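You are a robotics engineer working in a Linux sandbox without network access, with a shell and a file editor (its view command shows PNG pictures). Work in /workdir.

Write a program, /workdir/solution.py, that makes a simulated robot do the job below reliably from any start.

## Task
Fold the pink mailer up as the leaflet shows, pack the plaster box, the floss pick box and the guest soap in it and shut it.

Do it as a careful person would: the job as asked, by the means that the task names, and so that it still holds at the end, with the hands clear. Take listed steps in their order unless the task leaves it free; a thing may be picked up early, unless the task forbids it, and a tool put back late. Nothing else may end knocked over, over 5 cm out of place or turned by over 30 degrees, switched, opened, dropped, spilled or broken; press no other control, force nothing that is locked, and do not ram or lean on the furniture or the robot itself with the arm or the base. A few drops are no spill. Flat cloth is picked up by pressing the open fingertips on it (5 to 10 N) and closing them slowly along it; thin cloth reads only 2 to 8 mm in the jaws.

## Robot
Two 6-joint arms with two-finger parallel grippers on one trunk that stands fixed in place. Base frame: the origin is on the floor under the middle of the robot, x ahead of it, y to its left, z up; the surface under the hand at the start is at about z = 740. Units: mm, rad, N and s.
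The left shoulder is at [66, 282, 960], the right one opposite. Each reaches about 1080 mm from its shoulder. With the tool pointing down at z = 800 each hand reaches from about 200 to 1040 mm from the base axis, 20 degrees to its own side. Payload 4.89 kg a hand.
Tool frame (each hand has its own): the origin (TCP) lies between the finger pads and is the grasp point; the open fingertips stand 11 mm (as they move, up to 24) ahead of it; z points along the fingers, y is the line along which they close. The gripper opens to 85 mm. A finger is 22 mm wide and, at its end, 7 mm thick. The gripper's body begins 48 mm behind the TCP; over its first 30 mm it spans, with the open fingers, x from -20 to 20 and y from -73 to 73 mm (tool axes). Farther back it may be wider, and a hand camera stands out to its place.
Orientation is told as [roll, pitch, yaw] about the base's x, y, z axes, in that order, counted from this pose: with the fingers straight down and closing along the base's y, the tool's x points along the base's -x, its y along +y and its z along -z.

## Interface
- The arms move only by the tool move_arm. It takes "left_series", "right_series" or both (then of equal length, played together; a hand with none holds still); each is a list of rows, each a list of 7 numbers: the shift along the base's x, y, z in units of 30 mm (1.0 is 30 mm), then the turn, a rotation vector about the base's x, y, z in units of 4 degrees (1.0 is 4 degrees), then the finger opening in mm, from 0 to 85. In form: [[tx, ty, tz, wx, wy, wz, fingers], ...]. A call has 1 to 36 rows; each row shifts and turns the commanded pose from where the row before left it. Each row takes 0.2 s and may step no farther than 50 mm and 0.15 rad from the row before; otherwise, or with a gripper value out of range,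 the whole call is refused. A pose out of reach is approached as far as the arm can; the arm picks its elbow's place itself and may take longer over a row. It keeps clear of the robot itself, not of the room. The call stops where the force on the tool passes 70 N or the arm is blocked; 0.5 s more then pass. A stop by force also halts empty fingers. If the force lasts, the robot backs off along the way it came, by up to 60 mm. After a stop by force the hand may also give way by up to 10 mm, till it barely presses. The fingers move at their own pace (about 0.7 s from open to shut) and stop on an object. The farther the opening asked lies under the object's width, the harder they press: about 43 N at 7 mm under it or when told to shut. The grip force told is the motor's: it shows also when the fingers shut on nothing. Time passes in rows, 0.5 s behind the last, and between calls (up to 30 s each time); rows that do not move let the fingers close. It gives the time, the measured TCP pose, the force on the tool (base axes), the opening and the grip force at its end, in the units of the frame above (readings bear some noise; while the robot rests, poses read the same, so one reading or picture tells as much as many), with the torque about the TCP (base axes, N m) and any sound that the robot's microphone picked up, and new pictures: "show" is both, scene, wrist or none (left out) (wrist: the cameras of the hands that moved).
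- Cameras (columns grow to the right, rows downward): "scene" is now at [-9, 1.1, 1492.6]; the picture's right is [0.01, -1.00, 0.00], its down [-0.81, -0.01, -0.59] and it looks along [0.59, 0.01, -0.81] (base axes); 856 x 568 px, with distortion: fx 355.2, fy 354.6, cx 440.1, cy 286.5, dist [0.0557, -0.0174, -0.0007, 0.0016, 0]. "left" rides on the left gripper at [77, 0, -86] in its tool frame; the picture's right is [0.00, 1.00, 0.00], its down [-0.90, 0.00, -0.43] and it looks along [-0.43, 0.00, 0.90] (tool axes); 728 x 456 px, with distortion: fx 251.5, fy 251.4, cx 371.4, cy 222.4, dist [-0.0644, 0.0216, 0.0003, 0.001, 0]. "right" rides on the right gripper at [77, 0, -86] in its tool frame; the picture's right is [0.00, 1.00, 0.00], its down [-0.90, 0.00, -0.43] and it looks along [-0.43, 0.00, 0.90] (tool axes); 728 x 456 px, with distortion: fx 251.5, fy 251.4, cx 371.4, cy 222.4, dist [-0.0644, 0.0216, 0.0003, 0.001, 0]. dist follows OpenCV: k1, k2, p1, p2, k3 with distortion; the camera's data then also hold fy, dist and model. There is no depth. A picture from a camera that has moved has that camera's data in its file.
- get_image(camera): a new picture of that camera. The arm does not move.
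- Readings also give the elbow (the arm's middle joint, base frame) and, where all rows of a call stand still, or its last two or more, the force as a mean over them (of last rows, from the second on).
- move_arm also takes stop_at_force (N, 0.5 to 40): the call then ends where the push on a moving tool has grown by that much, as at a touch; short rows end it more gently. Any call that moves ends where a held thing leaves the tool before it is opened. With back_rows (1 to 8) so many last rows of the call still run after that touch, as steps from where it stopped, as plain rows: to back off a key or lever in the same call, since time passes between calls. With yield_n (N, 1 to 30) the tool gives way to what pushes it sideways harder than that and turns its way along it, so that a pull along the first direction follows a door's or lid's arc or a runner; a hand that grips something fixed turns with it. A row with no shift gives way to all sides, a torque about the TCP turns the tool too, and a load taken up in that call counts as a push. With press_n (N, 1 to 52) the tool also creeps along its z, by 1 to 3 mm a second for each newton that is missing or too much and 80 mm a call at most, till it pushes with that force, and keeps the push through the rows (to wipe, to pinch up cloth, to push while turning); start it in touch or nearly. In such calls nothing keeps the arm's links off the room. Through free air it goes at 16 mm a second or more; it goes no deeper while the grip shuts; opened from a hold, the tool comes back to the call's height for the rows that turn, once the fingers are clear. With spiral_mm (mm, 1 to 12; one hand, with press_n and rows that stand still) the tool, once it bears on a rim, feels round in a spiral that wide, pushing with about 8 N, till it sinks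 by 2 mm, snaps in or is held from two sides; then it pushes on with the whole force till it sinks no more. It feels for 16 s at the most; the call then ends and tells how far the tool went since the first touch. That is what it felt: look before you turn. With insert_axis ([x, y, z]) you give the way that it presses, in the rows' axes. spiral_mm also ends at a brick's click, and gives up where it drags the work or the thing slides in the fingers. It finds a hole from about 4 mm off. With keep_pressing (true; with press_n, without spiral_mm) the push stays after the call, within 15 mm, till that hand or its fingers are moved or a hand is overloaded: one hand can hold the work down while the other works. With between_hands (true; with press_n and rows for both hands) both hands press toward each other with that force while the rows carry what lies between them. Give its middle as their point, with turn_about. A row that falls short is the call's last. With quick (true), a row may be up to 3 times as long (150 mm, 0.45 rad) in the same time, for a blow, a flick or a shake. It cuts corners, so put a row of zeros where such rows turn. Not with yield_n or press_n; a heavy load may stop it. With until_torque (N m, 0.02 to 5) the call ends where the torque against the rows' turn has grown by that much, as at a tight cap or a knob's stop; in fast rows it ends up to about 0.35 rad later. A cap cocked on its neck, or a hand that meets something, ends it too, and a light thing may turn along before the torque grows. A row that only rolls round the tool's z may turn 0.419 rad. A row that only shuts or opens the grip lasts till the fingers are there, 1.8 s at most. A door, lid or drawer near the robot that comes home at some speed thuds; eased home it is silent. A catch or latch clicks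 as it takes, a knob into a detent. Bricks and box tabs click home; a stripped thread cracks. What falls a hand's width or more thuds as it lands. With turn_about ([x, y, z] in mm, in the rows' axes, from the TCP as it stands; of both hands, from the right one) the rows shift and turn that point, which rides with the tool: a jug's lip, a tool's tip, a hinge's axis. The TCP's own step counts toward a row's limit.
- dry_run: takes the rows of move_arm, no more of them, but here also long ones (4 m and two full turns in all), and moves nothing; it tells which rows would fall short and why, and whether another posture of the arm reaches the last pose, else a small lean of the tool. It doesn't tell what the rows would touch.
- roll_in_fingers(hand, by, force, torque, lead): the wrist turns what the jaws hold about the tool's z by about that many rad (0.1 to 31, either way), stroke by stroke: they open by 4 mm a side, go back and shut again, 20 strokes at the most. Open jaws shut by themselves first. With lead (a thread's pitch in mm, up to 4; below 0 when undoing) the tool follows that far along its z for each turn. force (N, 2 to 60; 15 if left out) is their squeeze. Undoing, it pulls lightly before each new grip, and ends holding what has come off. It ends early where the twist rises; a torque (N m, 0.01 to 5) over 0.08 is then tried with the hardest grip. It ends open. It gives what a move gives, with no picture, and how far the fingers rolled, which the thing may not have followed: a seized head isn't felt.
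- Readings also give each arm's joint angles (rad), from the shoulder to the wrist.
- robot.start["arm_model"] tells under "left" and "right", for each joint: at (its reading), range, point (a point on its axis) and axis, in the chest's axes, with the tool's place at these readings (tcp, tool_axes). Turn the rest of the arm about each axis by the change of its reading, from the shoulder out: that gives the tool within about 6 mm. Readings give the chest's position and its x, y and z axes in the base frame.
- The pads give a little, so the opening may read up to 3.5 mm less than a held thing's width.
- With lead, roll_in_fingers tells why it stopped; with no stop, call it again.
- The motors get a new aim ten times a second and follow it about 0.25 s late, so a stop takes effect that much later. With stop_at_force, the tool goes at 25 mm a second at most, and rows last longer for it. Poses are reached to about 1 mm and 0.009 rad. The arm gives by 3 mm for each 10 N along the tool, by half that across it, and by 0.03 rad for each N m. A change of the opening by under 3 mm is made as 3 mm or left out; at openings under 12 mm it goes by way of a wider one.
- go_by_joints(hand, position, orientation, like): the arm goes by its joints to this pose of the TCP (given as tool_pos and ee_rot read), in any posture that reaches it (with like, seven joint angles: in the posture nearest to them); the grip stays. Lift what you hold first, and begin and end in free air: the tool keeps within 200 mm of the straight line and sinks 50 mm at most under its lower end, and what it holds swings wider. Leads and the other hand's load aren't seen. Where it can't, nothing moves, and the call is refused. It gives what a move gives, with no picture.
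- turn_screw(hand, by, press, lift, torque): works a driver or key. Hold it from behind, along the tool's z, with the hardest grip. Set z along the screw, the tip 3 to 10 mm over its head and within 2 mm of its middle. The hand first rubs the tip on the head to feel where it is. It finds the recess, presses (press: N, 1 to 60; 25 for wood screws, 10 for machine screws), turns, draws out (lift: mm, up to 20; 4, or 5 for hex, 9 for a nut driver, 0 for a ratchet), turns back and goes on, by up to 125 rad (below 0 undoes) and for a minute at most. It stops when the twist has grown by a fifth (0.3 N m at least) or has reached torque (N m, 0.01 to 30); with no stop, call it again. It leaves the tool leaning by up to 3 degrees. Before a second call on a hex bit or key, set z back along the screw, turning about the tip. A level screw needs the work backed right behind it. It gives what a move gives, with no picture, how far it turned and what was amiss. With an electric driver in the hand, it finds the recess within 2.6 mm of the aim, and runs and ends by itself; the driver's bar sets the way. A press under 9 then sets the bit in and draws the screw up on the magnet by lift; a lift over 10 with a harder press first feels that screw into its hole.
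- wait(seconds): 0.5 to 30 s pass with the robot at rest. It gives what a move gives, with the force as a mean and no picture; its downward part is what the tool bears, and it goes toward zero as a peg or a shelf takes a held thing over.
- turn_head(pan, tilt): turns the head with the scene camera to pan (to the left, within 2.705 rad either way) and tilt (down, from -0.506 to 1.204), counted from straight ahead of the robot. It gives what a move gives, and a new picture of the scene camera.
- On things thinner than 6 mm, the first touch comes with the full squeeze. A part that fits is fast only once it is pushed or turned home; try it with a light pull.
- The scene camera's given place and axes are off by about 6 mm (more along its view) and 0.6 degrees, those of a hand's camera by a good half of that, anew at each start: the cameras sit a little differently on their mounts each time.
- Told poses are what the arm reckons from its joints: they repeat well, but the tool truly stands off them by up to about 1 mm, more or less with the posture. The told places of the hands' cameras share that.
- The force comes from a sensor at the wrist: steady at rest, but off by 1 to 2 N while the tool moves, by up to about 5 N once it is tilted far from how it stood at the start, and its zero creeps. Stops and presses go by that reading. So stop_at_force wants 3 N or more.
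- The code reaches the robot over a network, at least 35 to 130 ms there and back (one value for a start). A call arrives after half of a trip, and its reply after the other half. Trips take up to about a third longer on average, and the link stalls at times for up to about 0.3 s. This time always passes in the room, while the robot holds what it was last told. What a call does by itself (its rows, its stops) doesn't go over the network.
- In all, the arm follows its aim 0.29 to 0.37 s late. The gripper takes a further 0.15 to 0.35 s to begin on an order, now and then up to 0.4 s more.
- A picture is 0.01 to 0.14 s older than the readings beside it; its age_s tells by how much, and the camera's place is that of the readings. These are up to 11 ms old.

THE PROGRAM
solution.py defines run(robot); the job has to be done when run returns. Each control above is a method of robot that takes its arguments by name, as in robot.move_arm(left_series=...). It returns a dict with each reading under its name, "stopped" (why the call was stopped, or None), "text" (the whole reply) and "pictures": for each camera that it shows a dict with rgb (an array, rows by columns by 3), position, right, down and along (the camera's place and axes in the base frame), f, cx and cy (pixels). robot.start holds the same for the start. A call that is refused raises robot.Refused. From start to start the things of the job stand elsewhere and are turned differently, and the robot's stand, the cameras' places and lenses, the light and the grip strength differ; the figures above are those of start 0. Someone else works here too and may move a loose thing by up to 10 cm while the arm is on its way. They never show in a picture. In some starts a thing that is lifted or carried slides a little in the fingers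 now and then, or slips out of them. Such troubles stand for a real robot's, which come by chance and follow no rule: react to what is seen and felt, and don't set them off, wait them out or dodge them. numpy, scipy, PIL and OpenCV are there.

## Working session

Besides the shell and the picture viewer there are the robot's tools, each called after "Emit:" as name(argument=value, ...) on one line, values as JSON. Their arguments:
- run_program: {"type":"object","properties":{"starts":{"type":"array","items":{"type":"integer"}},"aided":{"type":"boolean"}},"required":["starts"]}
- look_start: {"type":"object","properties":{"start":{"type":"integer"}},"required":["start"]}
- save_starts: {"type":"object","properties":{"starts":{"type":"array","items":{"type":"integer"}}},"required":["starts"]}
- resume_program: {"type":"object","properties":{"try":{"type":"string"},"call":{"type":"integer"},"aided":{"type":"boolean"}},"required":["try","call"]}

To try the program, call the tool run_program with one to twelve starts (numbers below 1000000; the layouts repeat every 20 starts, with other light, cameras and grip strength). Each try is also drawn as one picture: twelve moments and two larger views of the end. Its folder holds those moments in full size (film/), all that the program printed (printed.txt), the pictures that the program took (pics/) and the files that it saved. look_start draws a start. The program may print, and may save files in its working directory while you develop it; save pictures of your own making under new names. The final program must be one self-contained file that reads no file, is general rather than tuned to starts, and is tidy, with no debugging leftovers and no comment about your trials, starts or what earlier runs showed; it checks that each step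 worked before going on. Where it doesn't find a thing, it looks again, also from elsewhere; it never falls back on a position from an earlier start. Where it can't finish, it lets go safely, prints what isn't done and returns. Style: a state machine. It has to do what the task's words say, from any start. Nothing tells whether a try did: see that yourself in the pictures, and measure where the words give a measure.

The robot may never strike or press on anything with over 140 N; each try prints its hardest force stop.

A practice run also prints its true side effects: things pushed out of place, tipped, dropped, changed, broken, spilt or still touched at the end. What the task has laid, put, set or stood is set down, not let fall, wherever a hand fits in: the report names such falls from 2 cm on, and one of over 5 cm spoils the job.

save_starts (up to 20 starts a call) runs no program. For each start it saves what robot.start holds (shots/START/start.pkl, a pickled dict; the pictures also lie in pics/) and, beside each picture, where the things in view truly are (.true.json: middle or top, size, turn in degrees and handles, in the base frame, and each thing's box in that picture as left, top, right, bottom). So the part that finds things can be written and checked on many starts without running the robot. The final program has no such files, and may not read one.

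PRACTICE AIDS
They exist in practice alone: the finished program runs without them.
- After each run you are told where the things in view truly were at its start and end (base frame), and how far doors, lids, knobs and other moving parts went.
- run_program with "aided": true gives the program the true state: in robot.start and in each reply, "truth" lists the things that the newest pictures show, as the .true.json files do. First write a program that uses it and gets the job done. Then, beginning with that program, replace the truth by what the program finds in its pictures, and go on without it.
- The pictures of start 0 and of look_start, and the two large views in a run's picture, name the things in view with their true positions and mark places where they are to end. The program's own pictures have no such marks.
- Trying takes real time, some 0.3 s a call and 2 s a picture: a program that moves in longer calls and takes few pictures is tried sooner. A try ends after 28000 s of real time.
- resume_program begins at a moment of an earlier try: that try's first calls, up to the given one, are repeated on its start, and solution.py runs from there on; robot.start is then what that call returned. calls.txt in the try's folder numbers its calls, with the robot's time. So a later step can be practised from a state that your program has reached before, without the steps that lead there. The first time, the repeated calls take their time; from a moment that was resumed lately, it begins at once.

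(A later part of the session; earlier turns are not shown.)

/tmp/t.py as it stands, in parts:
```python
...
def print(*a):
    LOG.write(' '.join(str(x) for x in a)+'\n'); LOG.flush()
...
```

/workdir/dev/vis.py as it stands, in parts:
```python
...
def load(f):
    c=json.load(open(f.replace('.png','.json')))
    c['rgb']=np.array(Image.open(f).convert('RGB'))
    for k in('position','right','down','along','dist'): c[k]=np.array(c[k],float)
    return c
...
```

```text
truly, at the start (base frame, mm): pink mailer middle [388.0, 195.0, 741.0], turned -109.0 degrees; plaster box middle [365.0, -170.0, 752.0], turned -123.0 degrees; pink mailer inside top [392.0, 194.0, 743.0], turned -109.0 degrees; floss pick box middle [437.0, -211.0, 752.0], turned -120.0 degrees; guest soap middle [509.0, -253.0, 753.0], turned -117.0 degrees; pink mailer left back ear middle [521.0, 278.0, 741.0], turned to 0.0 degrees (shut 90.0, open 0.0); pink mailer back wall middle [482.0, 162.0, 741.0], turned to -0.0 degrees (shut 90.0, open 0.0); pink mailer left lid wing middle [613.0, 239.0, 741.0], turned to 0.0 degrees (shut 90.0, open 0.0); pink mailer lid middle [575.0, 129.0, 741.0], turned to -0.0 degrees (shut 90.0, open 0.0); pink mailer left outer wall middle [433.0, 324.0, 741.0], turned to 0.0 degrees (shut 90.0, open 0.0); pink mailer left wall top middle [447.0, 364.0, 741.0], turned to 0.0 degrees (shut 90.0, open 0.0); pink mailer left inner wall middle [461.0, 403.0, 741.0], turned to 0.0 degrees (shut 90.0, open 0.0); pink mailer right back ear middle [440.0, 47.0, 741.0], turned to 0.0 degrees (shut 90.0, open 0.0); pink mailer tuck flap middle [664.0, 98.0, 741.0], turned to -0.0 degrees (shut 90.0, open 0.0); pink mailer right lid wing middle [536.0, 20.0, 741.0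], turned to 0.0 degrees (shut 90.0, open 0.0); pink mailer left front ear middle [335.0, 343.0, 741.0], turned to -0.0 degrees (shut 90.0, open 0.0)
truly, at the end (base frame, mm): pink mailer left wall top middle [454.0, 340.0, 818.0], turned to 92.9 degrees (shut 90.0, open 0.0); pink mailer right wall top middle [471.0, 151.0, 818.0], turned to 93.2 degrees (shut 90.0, open 0.0); pink mailer left outer wall middle [453.0, 344.0, 780.0], turned to 89.7 degrees (shut 90.0, open 0.0); pink mailer right outer wall middle [471.0, 148.0, 780.0], turned to 89.7 degrees (shut 90.0, open 0.0); pink mailer left lid wing middle [456.0, 330.0, 787.0], turned to 95.4 degrees (shut 90.0, open 0.0); pink mailer right lid wing middle [472.0, 159.0, 787.0], turned to 90.3 degrees (shut 90.0, open 0.0); pink mailer left inner wall middle [454.0, 337.0, 780.0], turned to 86.6 degrees (shut 90.0, open 0.0); pink mailer right inner wall middle [470.0, 155.0, 780.0], turned to 86.3 degrees (shut 90.0, open 0.0); pink mailer lid middle [462.0, 246.0, 816.0], turned to 91.2 degrees (shut 90.0, open 0.0); pink mailer back wall middle [523.0, 251.0, 780.0], turned to 91.0 degrees (shut 90.0, open 0.0); pink mailer tuck flap middle [403.0, 240.0, 779.0], turned to 88.5 degrees (shut 90.0, open 0.0); pink mailer front wall middle [400.0, 240.0, 780.0], turned to 89.3 degrees (shut 90.0, open 0.0); order tray middle [436.0, -211.0, 746.0], turned -120.0 degrees; mailer leaflet middle [852.0, 108.0, 873.0], turned -105.0 degrees
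truly, parts that move: pink mailer left back ear turns from 90 (shut) to 0 (open) degrees: 0 at the start, -45.9 to 154.3 on the way, 89.6 at the end; pink mailer back wall turns from 90 (shut) to 0 (open) degrees: -0 at the start, -0 to 152.8 on the way, 91 at the end; pink mailer left lid wing turns from 90 (shut) to 0 (open) degrees: 0 at the start, -1.4 to 172 on the way, 95.4 at the end; pink mailer lid turns from 90 (shut) to 0 (open) degrees: -0 at the start, -1.1 to 91.2 on the way, 91.2 at the end; pink mailer left outer wall turns from 90 (shut) to 0 (open) degrees: 0 at the start, 0 to 90.4 on the way, 89.7 at the end; pink mailer left wall top turns from 90 (shut) to 0 (open) degrees: 0 at the start, -1.1 to 94.8 on the way, 92.9 at the end; pink mailer left inner wall turns from 90 (shut) to 0 (open) degrees: 0 at the start, 0 to 121.3 on the way, 86.6 at the end; pink mailer right back ear turns from 90 (shut) to 0 (open) degrees: 0 at the start, -45.9 to 159 on the way, 89.6 at the end
The mailer is folded, packed and shut.

start 715: the program ran to its end; ended at 494 s after 294 calls; force stops 0; side effects: none; picture: runs/032_start715/film.png
truly, at the start (base frame, mm): pink mailer middle [453.0, 141.0, 741.0], turned -55.0 degrees; plaster box middle [366.0, -138.0, 752.0], turned -121.0 degrees; pink mailer inside top [456.0, 143.0, 743.0], turned -55.0 degrees; floss pick box middle [440.0, -177.0, 752.0], turned -118.0 degrees; guest soap middle [513.0, -215.0, 753.0], turned -115.0 degrees; pink mailer back wall middle [535.0, 198.0, 741.0], turned to -0.0 degrees (shut 90.0, open 0.0); pink mailer right back ear middle [604.0, 97.0, 741.0], turned to 0.0 degrees (shut 90.0, open 0.0); pink mailer lid middle [616.0, 255.0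, 741.0], turned to 0.0 degrees (shut 90.0, open 0.0); pink mailer left back ear middle [464.0, 298.0, 741.0], turned to 0.0 degrees (shut 90.0, open 0.0); pink mailer right outer wall middle [532.0, 29.0, 741.0], turned to -0.0 degrees (shut 90.0, open 0.0); pink mailer right lid wing middle [682.0, 160.0, 741.0], turned to 0.0 degrees (shut 90.0, open 0.0); pink mailer left lid wing middle [549.0, 350.0, 741.0], turned to 0.0 degrees (shut 90.0, open 0.0); pink mailer left outer wall middle [375.0, 253.0, 741.0], turned to 0.0 degrees (shut 90.0, open 0.0); pink mailer right wall top middle [556.0, -5.0, 741.0], turned to 0.0 degrees (shut 90.0, open 0.0); pink mailer front wall middle [371.0, 84.0, 741.0], turned to 0.0 degrees (shut 90.0, open 0.0); order tray middle [440.0, -177.0, 746.0], turned -118.0 degrees
truly, at the end (base frame, mm): pink mailer left wall top middle [500.0, 344.0, 818.0], turned to 92.9 degrees (shut 90.0, open 0.0); pink mailer right wall top middle [503.0, 154.0, 818.0], turned to 93.1 degrees (shut 90.0, open 0.0); pink mailer left outer wall middle [500.0, 347.0, 780.0], turned to 89.7 degrees (shut 90.0, open 0.0); pink mailer left lid wing middle [502.0, 336.0, 787.0], turned to 89.8 degrees (shut 90.0, open 0.0); pink mailer right outer wall middle [503.0, 150.0, 780.0], turned to 89.7 degrees (shut 90.0, open 0.0); pink mailer left inner wall middle [500.0, 340.0, 780.0], turned to 86.6 degrees (shut 90.0, open 0.0); pink mailer right lid wing middle [504.0, 162.0, 787.0], turned to 89.6 degrees (shut 90.0, open 0.0); pink mailer right inner wall middle [503.0, 157.0, 780.0], turned to 86.4 degrees (shut 90.0, open 0.0); pink mailer lid middle [502.0, 249.0, 816.0], turned to 91.3 degrees (shut 90.0, open 0.0); pink mailer back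 wall middle [562.0, 250.0, 780.0], turned to 90.9 degrees (shut 90.0, open 0.0); order tray middle [440.0, -177.0, 746.0], turned -118.0 degrees; pink mailer tuck flap middle [442.0, 248.0, 779.0], turned to 88.4 degrees (shut 90.0, open 0.0); pink mailer front wall middle [439.0, 248.0, 780.0], turned to 89.4 degrees (shut 90.0, open 0.0)
truly, parts that move: pink mailer back wall turns from 90 (shut) to 0 (open) degrees: -0 at the start, -0 to 152.4 on the way, 90.9 at the end; pink mailer right back ear turns from 90 (shut) to 0 (open) degrees: 0 at the start, -44.2 to 161.4 on the way, 90 at the end; pink mailer lid turns from 90 (shut) to 0 (open) degrees: 0 at the start, -0.8 to 91.3 on the way, 91.3 at the end; pink mailer left back ear turns from 90 (shut) to 0 (open) degrees: 0 at the start, -44.2 to 154.8 on the way, 89.6 at the end; pink mailer right outer wall turns from 90 (shut) to 0 (open) degrees: -0 at the start, -0.1 to 90.4 on the way, 89.7 at the end; pink mailer right lid wing turns from 90 (shut) to 0 (open) degrees: 0 at the start, 0 to 172 on the way, 89.6 at the end; pink mailer left lid wing turns from 90 (shut) to 0 (open) degrees: 0 at the start, -1.4 to 172 on the way, 89.8 at the end; pink mailer left outer wall turns from 90 (shut) to 0 (open) degrees: 0 at the start, 0 to 90.4 on the way, 89.7 at the end
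The mailer is folded, packed and shut.

start 716: the program ran to its end; ended at 484 s after 282 calls; force stops 0; side effects: none; picture: runs/032_start716/film.png
truly, at the start (base frame, mm): pink mailer middle [432.0, 201.0, 741.0], turned -104.0 degrees; plaster box middle [565.0, -166.0, 752.0], turned 109.0 degrees; pink mailer inside top [435.0, 200.0, 743.0], turned -104.0 degrees; floss pick box middle [488.0, -196.0, 752.0], turned 112.0 degrees; guest soap middle [410.0, -226.0, 753.0], turned 115.0 degrees; pink mailer lid middle [624.0, 154.0, 741.0], turned to 0.0 degrees (shut 90.0, open 0.0); pink mailer left lid wing middle [652.0, 266.0, 741.0], turned to 0.0 degrees (shut 90.0, open 0.0); pink mailer back wall middle [529.0, 177.0, 741.0], turned to -0.0 degrees (shut 90.0, open 0.0); pink mailer left back ear middle [557.0, 297.0, 741.0], turned to 0.0 degrees (shut 90.0, open 0.0); pink mailer tuck flap middle [716.0, 131.0, 741.0], turned to -0.0 degrees (shut 90.0, open 0.0); pink mailer right lid wing middle [597.0, 41.0, 741.0], turned to 0.0 degrees (shut 90.0, open 0.0); pink mailer right back ear middle [498.0, 58.0, 741.0], turned to 0.0 degrees (shut 90.0, open 0.0); pink mailer left outer wall middle [464.0, 334.0, 741.0], turned to 0.0 degrees (shut 90.0, open 0.0); order tray middle [488.0, -196.0, 746.0], turned 112.0 degrees; pink mailer left wall top middle [474.0, 375.0, 741.0], turned to 0.0 degrees (shut 90.0, open 0.0); pink mailer left inner wall middle [484.0, 415.0, 741.0], turned to 0.0 degrees (shut 90.0, open 0.0)
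truly, at the end (base frame, mm): pink mailer left wall top middle [469.0, 311.0, 818.0], turned to 93.2 degrees (shut 90.0, open 0.0); pink mailer right wall top middle [455.0, 121.0, 818.0], turned to 93.0 degrees (shut 90.0, open 0.0); pink mailer left outer wall middle [469.0, 314.0, 780.0], turned to 89.7 degrees (shut 90.0, open 0.0); pink mailer right outer wall middle [454.0, 117.0, 780.0], turned to 89.7 degrees (shut 90.0, open 0.0); pink mailer left lid wing middle [470.0, 302.0, 787.0], turned to 90.2 degrees (shut 90.0, open 0.0); pink mailer left inner wall middle [468.0, 307.0, 780.0], turned to 86.3 degrees (shut 90.0, open 0.0); pink mailer right lid wing middle [457.0, 129.0, 787.0], turned to 90.6 degrees (shut 90.0, open 0.0); pink mailer right inner wall middle [455.0, 124.0, 780.0], turned to 86.5 degrees (shut 90.0, open 0.0); pink mailer lid middle [462.0, 216.0, 816.0], turned to 91.3 degrees (shut 90.0, open 0.0); order tray middle [488.0, -196.0, 746.0], turned 112.0 degrees; pink mailer back wall middle [522.0, 211.0, 780.0], turned to 91.0 degrees (shut 90.0, open 0.0); pink mailer tuck flap middle [403.0, 220.0, 779.0], turned to 88.4 degrees (shut 90.0, open 0.0); pink mailer front wall middle [400.0, 220.0, 780.0], turned to 89.3 degrees (shut 90.0, open 0.0); mailer leaflet middle [916.0, 309.0, 873.0], turned -77.0 degrees
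truly, parts that move: pink mailer lid turns from 90 (shut) to 0 (open) degrees: 0 at the start, -2.1 to 91.3 on the way, 91.3 at the end; pink mailer left lid wing turns from 90 (shut) to 0 (open) degrees: 0 at the start, -1.4 to 172 on the way, 90.2 at the end; pink mailer back wall turns from 90 (shut) to 0 (open) degrees: -0 at the start, -0 to 152.9 on the way, 91 at the end; pink mailer left back ear turns from 90 (shut) to 0 (open) degrees: 0 at the start, -46.3 to 154.5 on the way, 89.6 at the end; pink mailer tuck flap turns from 90 (shut) to 0 (open) degrees: -0 at the start, -0 to 130.8 on the way, 88.4 at the end; pink mailer right lid wing turns from 90 (shut) to 0 (open) degrees: 0 at the start, 0 to 172 on the way, 90.6 at the end; pink mailer right back ear turns from 90 (shut) to 0 (open) degrees: 0 at the start, -46.3 to 160.9 on the way, 90 at the end; pink mailer left outer wall turns from 90 (shut) to 0 (open) degrees: 0 at the start, 0 to 90.4 on the way, 89.7 at the end
The mailer is folded, packed and shut.

start 717: the program ran to its end; ended at 499 s after 286 calls; force stops 0; side effects: none; picture: runs/032_start717/film.png
truly, at the start (base frame, mm): pink mailer middle [455.0, 136.0, 741.0], turned -93.0 degrees; plaster box middle [517.0, -246.0, 752.0], turned -118.0 degrees; pink mailer inside top [459.0, 136.0, 743.0], turned -93.0 degrees; floss pick box middle [593.0, -280.0, 752.0], turned -115.0 degrees; guest soap middle [668.0, -315.0, 753.0], turned -112.0 degrees; order tray middle [593.0, -280.0, 746.0], turned -115.0 degrees; pink mailer back wall middle [555.0, 131.0, 741.0], turned to -0.0 degrees (shut 90.0, open 0.0); pink mailer right back ear middle [548.0, 9.0, 741.0], turned to 0.0 degrees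 (shut 90.0, open 0.0); pink mailer lid middle [654.0, 126.0, 741.0], turned to 0.0 degrees (shut 90.0, open 0.0); pink mailer right lid wing middle [648.0, 11.0, 741.0], turned to 0.0 degrees (shut 90.0, open 0.0); pink mailer right outer wall middle [449.0, -1.0, 741.0], turned to -0.0 degrees (shut 90.0, open 0.0); pink mailer left back ear middle [560.0, 254.0, 741.0], turned to 0.0 degrees (shut 90.0, open 0.0); pink mailer right inner wall middle [445.0, -84.0, 741.0], turned to 0.0 degrees (shut 90.0, open 0.0); pink mailer right wall top middle [447.0, -43.0, 741.0], turned to 0.0 degrees (shut 90.0, open 0.0); pink mailer left lid wing middle [659.0, 242.0, 741.0], turned to 0.0 degrees (shut 90.0, open 0.0); pink mailer left outer wall middle [462.0, 273.0, 741.0], turned to 0.0 degrees (shut 90.0, open 0.0)
truly, at the end (base frame, mm): pink mailer left wall top middle [515.0, 330.0, 818.0], turned to 92.9 degrees (shut 90.0, open 0.0); pink mailer right wall top middle [518.0, 140.0, 818.0], turned to 93.1 degrees (shut 90.0, open 0.0); pink mailer left outer wall middle [515.0, 333.0, 780.0], turned to 89.7 degrees (shut 90.0, open 0.0); pink mailer right outer wall middle [518.0, 136.0, 780.0], turned to 89.7 degrees (shut 90.0, open 0.0); pink mailer left lid wing middle [517.0, 322.0, 787.0], turned to 90.7 degrees (shut 90.0, open 0.0); pink mailer left inner wall middle [515.0, 326.0, 780.0], turned to 86.6 degrees (shut 90.0, open 0.0); pink mailer right lid wing middle [519.0, 148.0, 787.0], turned to 90.3 degrees (shut 90.0, open 0.0); pink mailer right inner wall middle [518.0, 144.0, 780.0], turned to 86.4 degrees (shut 90.0, open 0.0); pink mailer lid middle [517.0, 235.0, 816.0], turned to 91.2 degrees (shut 90.0, open 0.0); pink mailer back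 wall middle [577.0, 236.0, 780.0], turned to 91.0 degrees (shut 90.0, open 0.0); pink mailer tuck flap middle [457.0, 234.0, 779.0], turned to 88.4 degrees (shut 90.0, open 0.0); pink mailer front wall middle [454.0, 234.0, 780.0], turned to 89.3 degrees (shut 90.0, open 0.0); order tray middle [593.0, -280.0, 746.0], turned -115.0 degrees
truly, parts that move: pink mailer back wall turns from 90 (shut) to 0 (open) degrees: -0 at the start, -0 to 153.2 on the way, 91 at the end; pink mailer right back ear turns from 90 (shut) to 0 (open) degrees: 0 at the start, -47.3 to 159.8 on the way, 90 at the end; pink mailer lid turns from 90 (shut) to 0 (open) degrees: 0 at the start, -1.4 to 91.2 on the way, 91.2 at the end; pink mailer right lid wing turns from 90 (shut) to 0 (open) degrees: 0 at the start, 0 to 172 on the way, 90.3 at the end; pink mailer right outer wall turns from 90 (shut) to 0 (open) degrees: -0 at the start, -0.1 to 90.4 on the way, 89.7 at the end; pink mailer left back ear turns from 90 (shut) to 0 (open) degrees: 0 at the start, -47.3 to 154 on the way, 89.6 at the end; pink mailer right inner wall turns from 90 (shut) to 0 (open) degrees: 0 at the start, 0 to 129.3 on the way, 86.4 at the end; pink mailer right wall top turns from 90 (shut) to 0 (open) degrees: 0 at the start, -1.1 to 94.4 on the way, 93.1 at the end
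The mailer is folded, packed and shut.

start 719: the program ran to its end; ended at 471 s after 264 calls; force stops 0; side effects: none; picture: runs/032_start719/film.png
truly, at the start (base frame, mm): pink mailer middle [495.0, 216.0, 741.0], turned -86.0 degrees; plaster box middle [494.0, -277.0, 752.0], turned -85.0 degrees; pink mailer inside top [499.0, 216.0, 743.0], turned -86.0 degrees; floss pick box middle [576.0, -265.0, 752.0], turned -82.0 degrees; guest soap middle [658.0, -254.0, 753.0], turned -79.0 degrees; pink mailer back wall middle [595.0, 223.0, 741.0], turned to -0.0 degrees (shut 90.0, open 0.0); pink mailer lid middle [693.0, 230.0, 741.0], turned to 0.0 degrees (shut 90.0, open 0.0); pink mailer right back ear middle [603.0, 101.0, 741.0], turned to 0.0 degrees (shut 90.0, open 0.0); pink mailer right lid wing middle [701.0, 115.0, 741.0], turned to 0.0 degrees (shut 90.0, open 0.0); pink mailer right outer wall middle [505.0, 79.0, 741.0], turned to -0.0 degrees (shut 90.0, open 0.0); pink mailer left back ear middle [585.0, 345.0, 741.0], turned to 0.0 degrees (shut 90.0, open 0.0); pink mailer tuck flap middle [788.0, 237.0, 741.0], turned to -0.0 degrees (shut 90.0, open 0.0); pink mailer left lid wing middle [685.0, 346.0, 741.0], turned to 0.0 degrees (shut 90.0, open 0.0); pink mailer right wall top middle [508.0, 37.0, 741.0], turned to 0.0 degrees (shut 90.0, open 0.0); order tray middle [576.0, -265.0, 746.0], turned -82.0 degrees; pink mailer left outer wall middle [485.0, 352.0, 741.0], turned to 0.0 degrees (shut 90.0, open 0.0)
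truly, at the end (base frame, mm): pink mailer left wall top middle [520.0, 378.0, 818.0], turned to 92.6 degrees (shut 90.0, open 0.0); pink mailer right wall top middle [522.0, 187.0, 818.0], turned to 92.8 degrees (shut 90.0, open 0.0); pink mailer left outer wall middle [520.0, 381.0, 780.0], turned to 89.7 degrees (shut 90.0, open 0.0); pink mailer left lid wing middle [521.0, 369.0, 787.0], turned to 90.7 degrees (shut 90.0, open 0.0); pink mailer right outer wall middle [522.0, 184.0, 780.0], turned to 89.7 degrees (shut 90.0, open 0.0); pink mailer left inner wall middle [520.0, 374.0, 780.0], turned to 86.9 degrees (shut 90.0, open 0.0); pink mailer right lid wing middle [523.0, 196.0, 787.0], turned to 90.1 degrees (shut 90.0, open 0.0); pink mailer right inner wall middle [522.0, 191.0, 780.0], turned to 86.7 degrees (shut 90.0, open 0.0); pink mailer lid middle [521.0, 282.0, 816.0], turned to 91.3 degrees (shut 90.0, open 0.0); pink mailer back wall middle [582.0, 283.0, 780.0], turned to 90.9 degrees (shut 90.0, open 0.0); pink mailer tuck flap middle [462.0, 282.0, 779.0], turned to 88.4 degrees (shut 90.0, open 0.0); pink mailer front wall middle [459.0, 282.0, 780.0], turned to 89.3 degrees (shut 90.0, open 0.0); order tray middle [576.0, -265.0, 746.0], turned -82.0 degrees; mailer leaflet middle [977.0, -11.0, 873.0], turned -80.0 degrees
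truly, parts that move: pink mailer back wall turns from 90 (shut) to 0 (open) degrees: -0 at the start, -0 to 151.5 on the way, 90.9 at the end; pink mailer lid turns from 90 (shut) to 0 (open) degrees: 0 at the start, -1.4 to 91.3 on the way, 91.3 at the end; pink mailer right back ear turns from 90 (shut) to 0 (open) degrees: 0 at the start, -41 to 162.2 on the way, 90 at the end; pink mailer right lid wing turns from 90 (shut) to 0 (open) degrees: 0 at the start, 0 to 172 on the way, 90.1 at the end; pink mailer right outer wall turns from 90 (shut) to 0 (open) degrees: -0 at the start, -0.1 to 90.4 on the way, 89.7 at the end; pink mailer left back ear turns from 90 (shut) to 0 (open) degrees: 0 at the start, -41 to 154.7 on the way, 89.6 at the end; pink mailer tuck flap turns from 90 (shut) to 0 (open) degrees: -0 at the start, -0 to 130.4 on the way, 88.4 at the end; pink mailer left lid wing turns from 90 (shut) to 0 (open) degrees: 0 at the start, -1.4 to 172 on the way, 90.7 at the end
The mailer is folded, packed and shut.

start 707: the program ran to its end; ended at 497 s after 295 calls; force stops 0; side effects: none; picture: runs/032_start707/film.png
truly, at the start (base frame, mm): pink mailer middle [547.0, 258.0, 741.0], turned -70.0 degrees; plaster box middle [600.0, -263.0, 752.0], turned 41.0 degrees; pink mailer inside top [551.0, 259.0, 743.0], turned -70.0 degrees; floss pick box middle [543.0, -203.0, 752.0], turned 44.0 degrees; guest soap middle [485.0, -143.0, 753.0], turned 47.0 degrees; pink mailer back wall middle [641.0, 292.0, 741.0], turned to -0.0 degrees (shut 90.0, open 0.0); pink mailer left back ear middle [598.0, 407.0, 741.0], turned to 0.0 degrees (shut 90.0, open 0.0); pink mailer lid middle [734.0, 326.0, 741.0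], turned to 0.0 degrees (shut 90.0, open 0.0); pink mailer left outer wall middle [500.0, 387.0, 741.0], turned to 0.0 degrees (shut 90.0, open 0.0); pink mailer left lid wing middle [694.0, 435.0, 741.0], turned to 0.0 degrees (shut 90.0, open 0.0); pink mailer right back ear middle [682.0, 176.0, 741.0], turned to 0.0 degrees (shut 90.0, open 0.0); pink mailer left wall top middle [486.0, 426.0, 741.0], turned to 0.0 degrees (shut 90.0, open 0.0); pink mailer right lid wing middle [773.0, 216.0, 741.0], turned to 0.0 degrees (shut 90.0, open 0.0); pink mailer right outer wall middle [594.0, 129.0, 741.0], turned to -0.0 degrees (shut 90.0, open 0.0); pink mailer front wall middle [453.0, 224.0, 741.0], turned to 0.0 degrees (shut 90.0, open 0.0); pink mailer tuck flap middle [823.0, 358.0, 741.0], turned to -0.0 degrees (shut 90.0, open 0.0)
truly, at the end (base frame, mm): pink mailer left wall top middle [504.0, 365.0, 818.0], turned to 93.1 degrees (shut 90.0, open 0.0); pink mailer right wall top middle [510.0, 175.0, 818.0], turned to 93.1 degrees (shut 90.0, open 0.0); pink mailer left outer wall middle [504.0, 368.0, 780.0], turned to 89.7 degrees (shut 90.0, open 0.0); pink mailer right outer wall middle [510.0, 171.0, 780.0], turned to 89.7 degrees (shut 90.0, open 0.0); pink mailer left lid wing middle [506.0, 356.0, 787.0], turned to 90.9 degrees (shut 90.0, open 0.0); pink mailer right lid wing middle [511.0, 183.0, 787.0], turned to 90.6 degrees (shut 90.0, open 0.0); pink mailer left inner wall middle [504.0, 361.0, 780.0], turned to 86.4 degrees (shut 90.0, open 0.0); pink mailer right inner wall middle [510.0, 178.0, 780.0], turned to 86.4 degrees (shut 90.0, open 0.0); pink mailer lid middle [507.0, 270.0, 816.0], turned to 91.3 degrees (shut 90.0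, open 0.0); pink mailer back wall middle [568.0, 271.0, 780.0], turned to 90.9 degrees (shut 90.0, open 0.0); pink mailer tuck flap middle [448.0, 268.0, 779.0], turned to 88.3 degrees (shut 90.0, open 0.0); pink mailer front wall middle [445.0, 268.0, 780.0], turned to 89.4 degrees (shut 90.0, open 0.0); order tray middle [543.0, -204.0, 746.0], turned 44.0 degrees
truly, parts that move: pink mailer back wall turns from 90 (shut) to 0 (open) degrees: -0 at the start, -0 to 152.5 on the way, 90.9 at the end; pink mailer left back ear turns from 90 (shut) to 0 (open) degrees: 0 at the start, -44.9 to 155.7 on the way, 89.6 at the end; pink mailer lid turns from 90 (shut) to 0 (open) degrees: 0 at the start, -1.6 to 91.3 on the way, 91.3 at the end; pink mailer left outer wall turns from 90 (shut) to 0 (open) degrees: 0 at the start, 0 to 90.4 on the way, 89.7 at the end; pink mailer left lid wing turns from 90 (shut) to 0 (open) degrees: 0 at the start, -1.4 to 172 on the way, 90.9 at the end; pink mailer right back ear turns from 90 (shut) to 0 (open) degrees: 0 at the start, -44.9 to 163 on the way, 90 at the end; pink mailer left wall top turns from 90 (shut) to 0 (open) degrees: 0 at the start, -1 to 94.9 on the way, 93.1 at the end; pink mailer right lid wing turns from 90 (shut) to 0 (open) degrees: 0 at the start, 0 to 172 on the way, 90.6 at the end
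The mailer is folded, packed and shut.
```

```bash
cd /workdir; for r in runs/032_*; do echo "== $r"; grep -E "again|FAILED|UNSEEN|False|FIX" $r/log.txt | cut -c1-150; grep -A4 "^press the lid" $r/verbose.txt | sed -n 4p | cut -c1-120;  grep -E "^  #.* M" $r/log.txt | tail -1 | cut -c1-80; grep -h "heard" $r/verbose.txt | grep -v click | cut -c1-220; done
```

```text
== runs/032_start700
  FAILED
lock the left wall (again 1) t=210
  FAILED
lock the right wall (again 1) t=302
    275 t=502 m3 press,inser,keep_ l[-34.4   0.1  75.7] e[ 0.5  0.1 -4.3] F[-0.3 -0.5  1.8] o0.0/12  
  #280 M476,250,1.1 lid=87 1438/18 0.4s  
== runs/032_start703
  FAILED
lock the left wall (again 1) t=209
  FAILED
pick the guest soap (again 1) t=382
    279 t=492 m3 press,inser,keep_ l[-34.9  -0.4  75.7] e[ 0.1 -0.3 -4.3] F[-1.7 -0.5  5.1] o0.0/13  
  #284 M480,228,-4.8 lid=96 1489/12 0.4s  
== runs/032_start705
  FAILED
lock the right wall (again 1) t=295
    284 t=486 m3 press,inser,keep_ l[-34.9   0.9  75.9] e[-0.   0.8 -4.1] F[ 1.1 -0.3  4.7] o0.0/13  
  #289 M489,237,-0.6 lid=96 1505/10 0.4s  
== runs/032_start706
  FAILED
lift the flap (again 1) t=49
    275 t=481 m3 press,inser,keep_ l[-34.    1.   76.1] e[ 0.9  1.1 -3.9] F[ 1.  -1.1  4.7] o0.0/27  
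  #280 M477,231,-1.9 lid=87 1425/14 0.4s  
== runs/032_start707
  FAILED
lift the flap (again 1) t=49
    290 t=492 m3 press,inser,keep_ l[-35.   -0.9  75.9] e[-0.1 -0.9 -4.1] F[-1.3  0.4  3.5] o0.0/28  
  #295 M507,269,2.0 lid=87 1549/13 0.3s  
== runs/032_start708
    282 t=515 m3 press,inser,keep_ l[-34.4   1.5  77.4] e[ 0.7  1.4 -2.6] F[0.3 0.  1.3] o0.0/27  
  #287 M497,235,-0.7 lid=99 1357/9 0.4s  
== runs/032_start710
    285 t=491 m3 press,inser,keep_ l[-34.5  -0.3  76.3] e[ 0.5 -0.3 -3.7] F[-0.6 -0.9  3.4] o0.0/20  
  #290 M449,224,1.2 lid=87 1544/10 0.3s  
== runs/032_start711
  FAILED
lift the flap (again 1) t=47
    300 t=500 m3 press,inser,keep_ l[-33.2   0.1  75.6] e[ 1.7  0.2 -4.4] F[0.5 0.3 1.5] o0.0/25  
  #305 M462,246,5.0 lid=98 1340/12 0.3s  
== runs/032_start715
    289 t=488 m3 press,inser,keep_ l[-35.3   0.8  76.1] e[-0.4  0.8 -3.9] F[-0.1  0.3  2.1] o0.0/11  
  #294 M501,248,1.1 lid=97 1375/11 0.4s  
== runs/032_start716
  FAILED
lift the flap (again 1) t=48
    277 t=479 m3 press,inser,keep_ l[-34.8   1.8  76. ] e[ 0.   1.7 -4. ] F[-0.1  0.1  1.5] o0.0/33  
  #282 M461,214,-4.3 lid=87 1499/12 0.3s  
== runs/032_start717
    281 t=493 m3 press,inser,keep_ l[-33.4   1.3  76.2] e[ 1.7  1.4 -3.8] F[-0.1 -0.1  3.3] o0.0/23  
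  #286 M516,235,0.6 lid=93 1485/12 0.4s  
== runs/032_start719
    259 t=466 m3 press,inser,keep_ l[-34.8   0.   76. ] e[ 0.2  0.  -4. ] F[-1.2 -0.4  4.6] o0.0/13  
  #264 M521,282,0.3 lid=87 1511/16 0.4s  
```

```bash
cd /workdir && cat dev/mont.py; files=""; for r in runs/032_*; do n=$(grep "in box" $r/log.txt | tail -1 | sed 's/.*#\([0-9]*\).*/\1/'); f=$(ls $r/pics/*right.png | awk -F/ -v n=$n '{split($NF,a,"_"); if (a[1]+0==n) print}'); files="$files $f"; done; echo $files; ls runs/032_start700/pics | tail -8
```

```text
import sys
from PIL import Image, ImageDraw
# usage: mont.py out cols scale rot files...
out,cols,sc,rot=sys.argv[1],int(sys.argv[2]),float(sys.argv[3]),int(sys.argv[4])
ims=[]
for f in sys.argv[5:]:
    im=Image.open(f).convert('RGB')
    if rot: im=im.rotate(rot,expand=True)
    im=im.resize((int(im.width*sc),int(im.height*sc)),Image.LANCZOS)
    ImageDraw.Draw(im).text((3,3),f.split('/')[-1],fill=(255,255,0))
    ims.append(im)
w=max(i.width for i in ims);h=max(i.height for i in ims)
W=Image.new('RGB',(w*cols,h*((len(ims)+cols-1)//cols)))
for k,im in enumerate(ims): W.paste(im,((k%cols)*w,(k//cols)*h))
W.save(out)

302_right.json
302_right.png
308_scene.json
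308_scene.png
309_left.json
309_left.png
310_right.json
310_right.png
```

```bash
cd /workdir && cat > dev/inbox.py <<'EOF'
import sys,glob,os,subprocess
out=[];end=[]
for r in sorted(glob.glob('runs/%s_*'%sys.argv[1])):
    fs=sorted(glob.glob(r+'/pics/*.png')); k=[os.path.basename(f).split('_')[1][:-4] for f in fs]
    out.append([f for i,f in enumerate(fs) if k[i]=='right' and k[i-1]!='left'][-1]); end.append([f for i,f in enumerate(fs) if k[i]=='scene'][-1])
from PIL import Image,ImageDraw
W=Image.new('RGB',(6*250,4*220))
for i,(a,b) in enumerate(zip(out,end)):
    A=Image.open(a).convert('RGB').crop((190,0,550,317)).resize((250,220)); B=Image.open(b).convert('RGB').crop((200,190,425,388)).resize((250,220))
    ImageDraw.Draw(A).text((3,3),a.split('/')[1],fill=(255,255,0))
    W.paste(A,((i%6)*250,(i//6)*440)); W.paste(B,((i%6)*250,(i//6)*440+220))
W.save('/tmp/inbox.png')
EOF
python3 dev/inbox.py 032; grep -A22 "^pick the guest soap t" runs/032_start703/verbose.txt | cut -c1-190; grep -A12 "^lock the left wall t" runs/032_start703/verbose.txt | cut -c1-190;  grep -A16 "^lock the left wall (again" runs/032_start703/verbose.txt | cut -c1-190
```

```text
pick the guest soap t=371
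    211 t=373 m6  r[  35.9 -472.6  127.9] e[-1.  -0.3 -0.1] F[ 0.6 -0.6 -0.8] o65.1/0  
  #212 right guest (([ 485.5, -248.5]), -50)
    213 t=374 m2  r[  34.3 -473.4   46.1] e[-0.6 -0.4  0.1] F[-0.4 -1.6 -0.3] o65.1/0  
  #214 right guest (([ 485.5, -248.5]), -50)
    215 t=376 m6 stop_ r[  34.  -473.2   12.2] e[-1.  -0.2  0.2] F[ 0.2 -1.1 -0.4] o65.1/0  
    216 t=379 m5  r[  34.4 -473.6    8.4] e[-0.9 -0.2  0.4] F[ 0.3 -1.1 -0.3] o45.9/18  
    217 t=380 m3  r[  34.4 -473.8   52.1] e[-1.  -0.4  0.6] F[ 0.5 -1.6 -1.4] o42.4/0 in row 3 (right hand): the held thing left the tool 
    218 t=382 m4  r[  34.5 -473.3  136.7] e[0.5 0.  0.2] F[ 1.  -1.2 -1.2] o64.5/0  
  FAILED
pick the guest soap (again 1) t=382
    219 t=383 m1  r[  35.1 -473.4  127.9] e[ 0.1 -0.4  0. ] F[ 0.8 -1.7 -0.3] o64.5/0  
  #220 right guest (([ 484.5, -248.5]), -50)
    221 t=384 m2  r[  33.9 -473.    45.6] e[-0.1  0.1 -0.3] F[ 0.2 -1.2  0.3] o64.5/0  
  #222 right guest (([ 484.5, -248.5]), -50)
    223 t=387 m6 stop_ r[  33.8 -473.    11.9] e[-0.2  0.1  0. ] F[ 0.1 -0.8  0. ] o64.5/0  
    224 t=389 m5  r[  34.1 -473.3    8.2] e[-0.2  0.1  0.2] F[ 0.2 -0.8  0. ] o45.9/18  
    225 t=390 m3  r[  34.3 -473.7   51.9] e[-0.1 -0.3 -0.1] F[ 0.4 -1.2 -1.9] o45.9/18  
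pack the guest soap t=390
    226 t=392 m7  r[ -10.5 -250.5   51.9] e[-0.6 -0.5 -0.1] F[ 0.1 -0.9 -1.3] o45.9/18  
  #229 M487,226,-4.5 1110/15 0.2s  
    230 t=396 m10  r[ -8.2  -0.6 104.9] e[-0.3 -0.6 -0.1] F[ 0.6 -0.8 -2. ] o45.9/18  
    231 t=398 m9 stop_ r[ 2.7 -0.8 62.7] e[-0.4 -0.8 -0.3] F[-0.1 -0.  -0.5] o45.9/18  
lock the left wall t=203
    111 t=205 m5  l[-17.1  93.7  16.5] e[ 0.4 -0.4 -0.7] F[ 0.1 -4.1  0. ] o10.5/1  
    112 t=207 m4 press,inser,keep_ l[-16.7  94.4   8.5] e[ 0.7  0.2 -8.7] F[-9.3 -3.7 42.4] o9.7/1  
    113 t=209 w0 secon l[-16.1  94.4   6.8] e[ 0.5 -0.1 -1.7] F[-10.1  -5.3  48. ] o9.7/0 | r[-61.3 -57.9  29.2] e[  1.    1.9 -15.2] F[ 2.4  0.1 20.9] o3.2/18  
  FAILED
lock the left wall (again 1) t=209
    114 t=211 m4  l[-17.3  95.6  15.5] e[ -0.6   1.1 -20. ] F[-0.2  0.1 -0.5] o40.8/0  ['heard: click, click']
  #117 M486,225,-4.3 529/47 0.2s  
    118 t=213 m4  l[-18.1  95.4  17.1] e[ 0.  -0.1 -0.1] F[-0.4  0.4 -1.1] o9.7/23  
    119 t=215 m5  l[-17.4  95.7  17.6] e[0.6 0.2 0.4] F[-0.3  0.6 -0.8] o9.7/2  
    120 t=216 m4 press,inser,keep_ l[-16.3  95.7   6.1] e[  1.4   0.2 -11.1] F[-5.5 -0.7 34.8] o9.7/1  
    121 t=219 w0 secon l[-15.9  95.8   5.7] e[ 0.3  0.  -0.4] F[-8.5 -0.7 51.3] o9.7/1 | r[-61.2 -56.3  29.2] e[  1.2   1.9 -15.2] F[ 2.7  0.2 20.9] o3.2/18  
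    122 t=221 m5  l[-15.7  95.5   5.8] e[ 0.2 -0.2 -0.4] F[-9.  -1.5 51.5] o16.5/0  
lock the left wall (again 1) t=209
    114 t=211 m4  l[-17.3  95.6  15.5] e[ -0.6   1.1 -20. ] F[-0.2  0.1 -0.5] o40.8/0  ['heard: click, click']
  #117 M486,225,-4.3 529/47 0.2s  
    118 t=213 m4  l[-18.1  95.4  17.1] e[ 0.  -0.1 -0.1] F[-0.4  0.4 -1.1] o9.7/23  
    119 t=215 m5  l[-17.4  95.7  17.6] e[0.6 0.2 0.4] F[-0.3  0.6 -0.8] o9.7/2  
    120 t=216 m4 press,inser,keep_ l[-16.3  95.7   6.1] e[  1.4   0.2 -11.1] F[-5.5 -0.7 34.8] o9.7/1  
    121 t=219 w0 secon l[-15.9  95.8   5.7] e[ 0.3  0.  -0.4] F[-8.5 -0.7 51.3] o9.7/1 | r[-61.2 -56.3  29.2] e[  1.2   1.9 -15.2] F[ 2.7  0.2 20.9] o3.2/18  
    122 t=221 m5  l[-15.7  95.5   5.8] e[ 0.2 -0.2 -0.4] F[-9.  -1.5 51.5] o16.5/0  
    123 t=223 m4 press,inser,keep_ l[-15.7  95.5   5.8] e[ 0.2 -0.2 -0.4] F[-8.6 -1.5 51.5] o16.5/0  
    124 t=225 w0 secon l[-15.6  95.3   6.2] e[ 0.1 -0.2  0.4] F[-8.2 -1.4 51.7] o16.5/0 | r[-61.2 -56.3  29.1] e[  1.2   1.9 -15.3] F[ 3.1  0.5 20.7] o3.2/18  
    125 t=228 m6  l[-17.8  94.7 102.6] e[ -1.8  -0.7 -19.5] F[-0.2 -0.8 -1.2] o45.1/0  
    126 t=229 m4  l[-29.5 190.5 150.9] e[0.5 0.6 0.8] F[ 0.5 -0.8 -1.4] o45.1/0  
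  #129 M486,226,-4.4 762/37 0.3s  
fold the right back ear in t=229
    130 t=233 m11  l[-18.1  95.8  17.3] e[-0.   0.4  0.1] F[ 0.4 -1.   0.4] o9.7/23  
    131 t=235 m3 press,inser,keep_ l[-18.1  95.7  17.3] e[-0.   0.3  0.1] F[-4.8 -0.5 24.5] o9.7/23  
  #134 M486,226,-4.2 534/90 533/90 532/91 533/90 532/91 2.7s  
```

View /tmp/inbox.png

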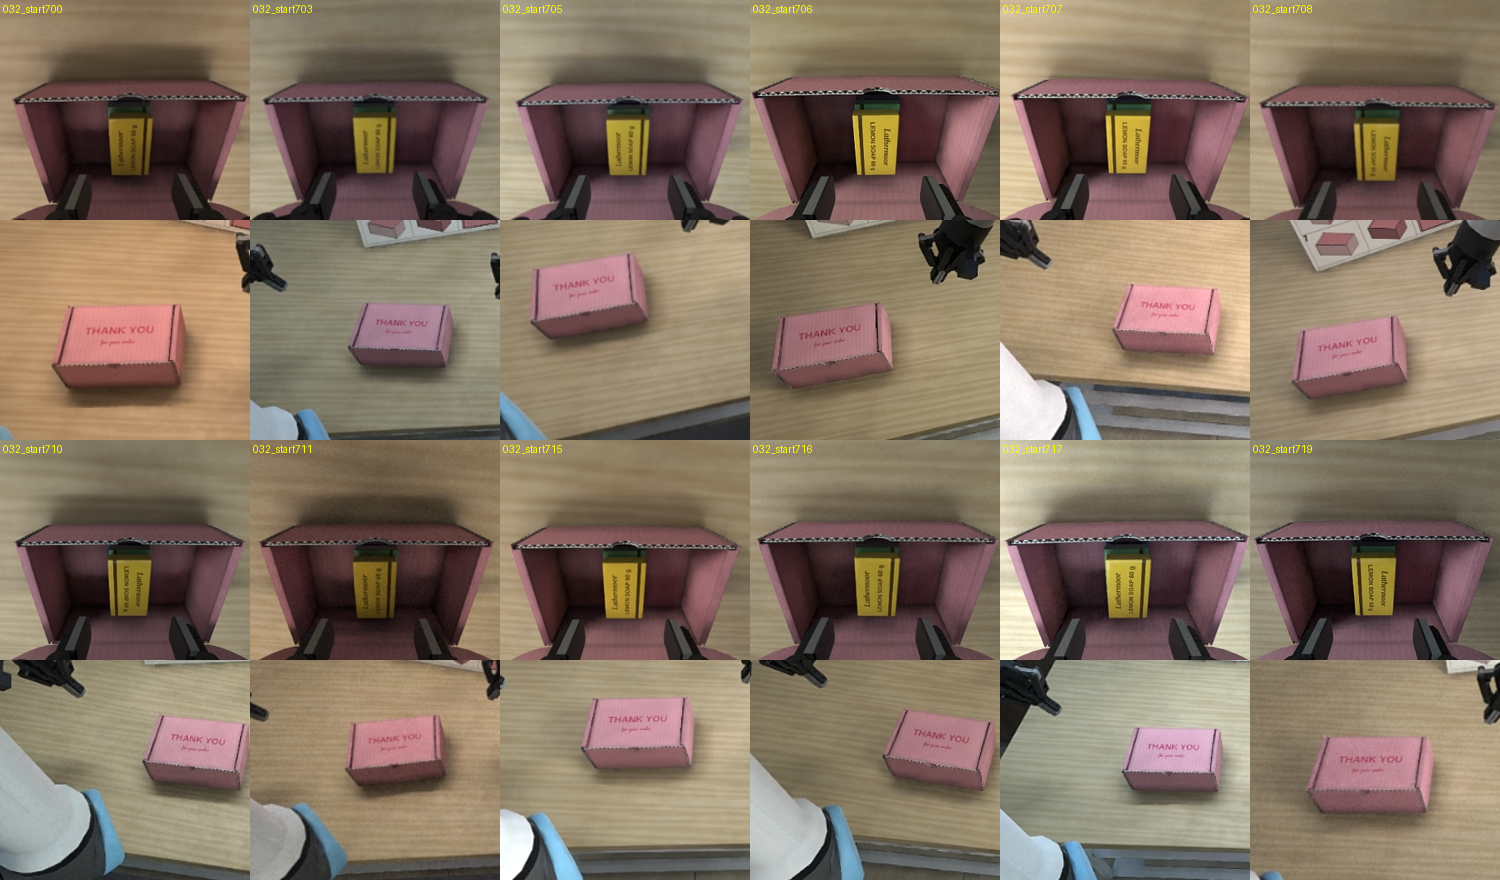

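```bash
cd /workdir && cat > /tmp/mv.py <<'EOF'
import glob,pickle,numpy as np,json,os
for r in sorted(glob.glob('runs/022_*')+glob.glob('runs/023_*')+glob.glob('runs/028_*')+glob.glob('runs/032_*')):
    d=pickle.load(open(r+'/looks.pkl','rb')); n=int(r.split('start')[1])
    T={t['name']:t for t in json.load(open('shots/%d/pics/000_scene.true.json'%(n%20)))['things']}
    out=[]
    l=d['looks'][0]['result']; m=T['pink mailer']['centre']; e=np.hypot(l['x']-m[0],l['y']-m[1])
    if e>5: out.append('mailer first %.0f'%e)
    for l in d['looks']:
        e=np.hypot(l['result']['x']-l['state']['x'],l['result']['y']-l['state']['y'])
        if e>14: out.append('%s:%.0f'%(l['name'][:14],e))
    seen=set()
    for s in d['spots']:
        if s['out'] is None: out.append('none '+s['name'][:5]); continue
        e=np.linalg.norm(s['out'][0][:2]-T[s['name']]['centre'][:2])
        if e>9 and s['name'] not in seen: out.append('%s %.0f %s'%(s['name'][:5],e,s['pic'])); seen.add(s['name'])
    print(r[5:],out)
EOF
python3 /tmp/mv.py | grep -v "\[\]$"
```

```text
022_start12 ['lift the flap:26']
022_start18 ['shut the lid:36', 'none guest']
022_start22 ['lift the flap:15', 'shut the lid:41']
022_start28 ['fold the back :15', 'none floss']
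023_start31 ['lift the front:18']
023_start33 ['lift the front:14']
023_start35 ['lift the flap:15', 'none plast', 'none plast']
023_start37 ['lift the front:15']
023_start42 ['lift the flap:14']
028_start602 ['lift the flap:15']
028_start609 ['lift the flap:18']
028_start611 ['lift the front:16']
028_start612 ['lift the flap:32']
028_start619 ["plast 304 [(170, 'right')]"]
032_start707 ['none guest']
032_start711 ['lift the front:15']
032_start715 ['lift the flap:15']
032_start717 ['lift the front:14']
```

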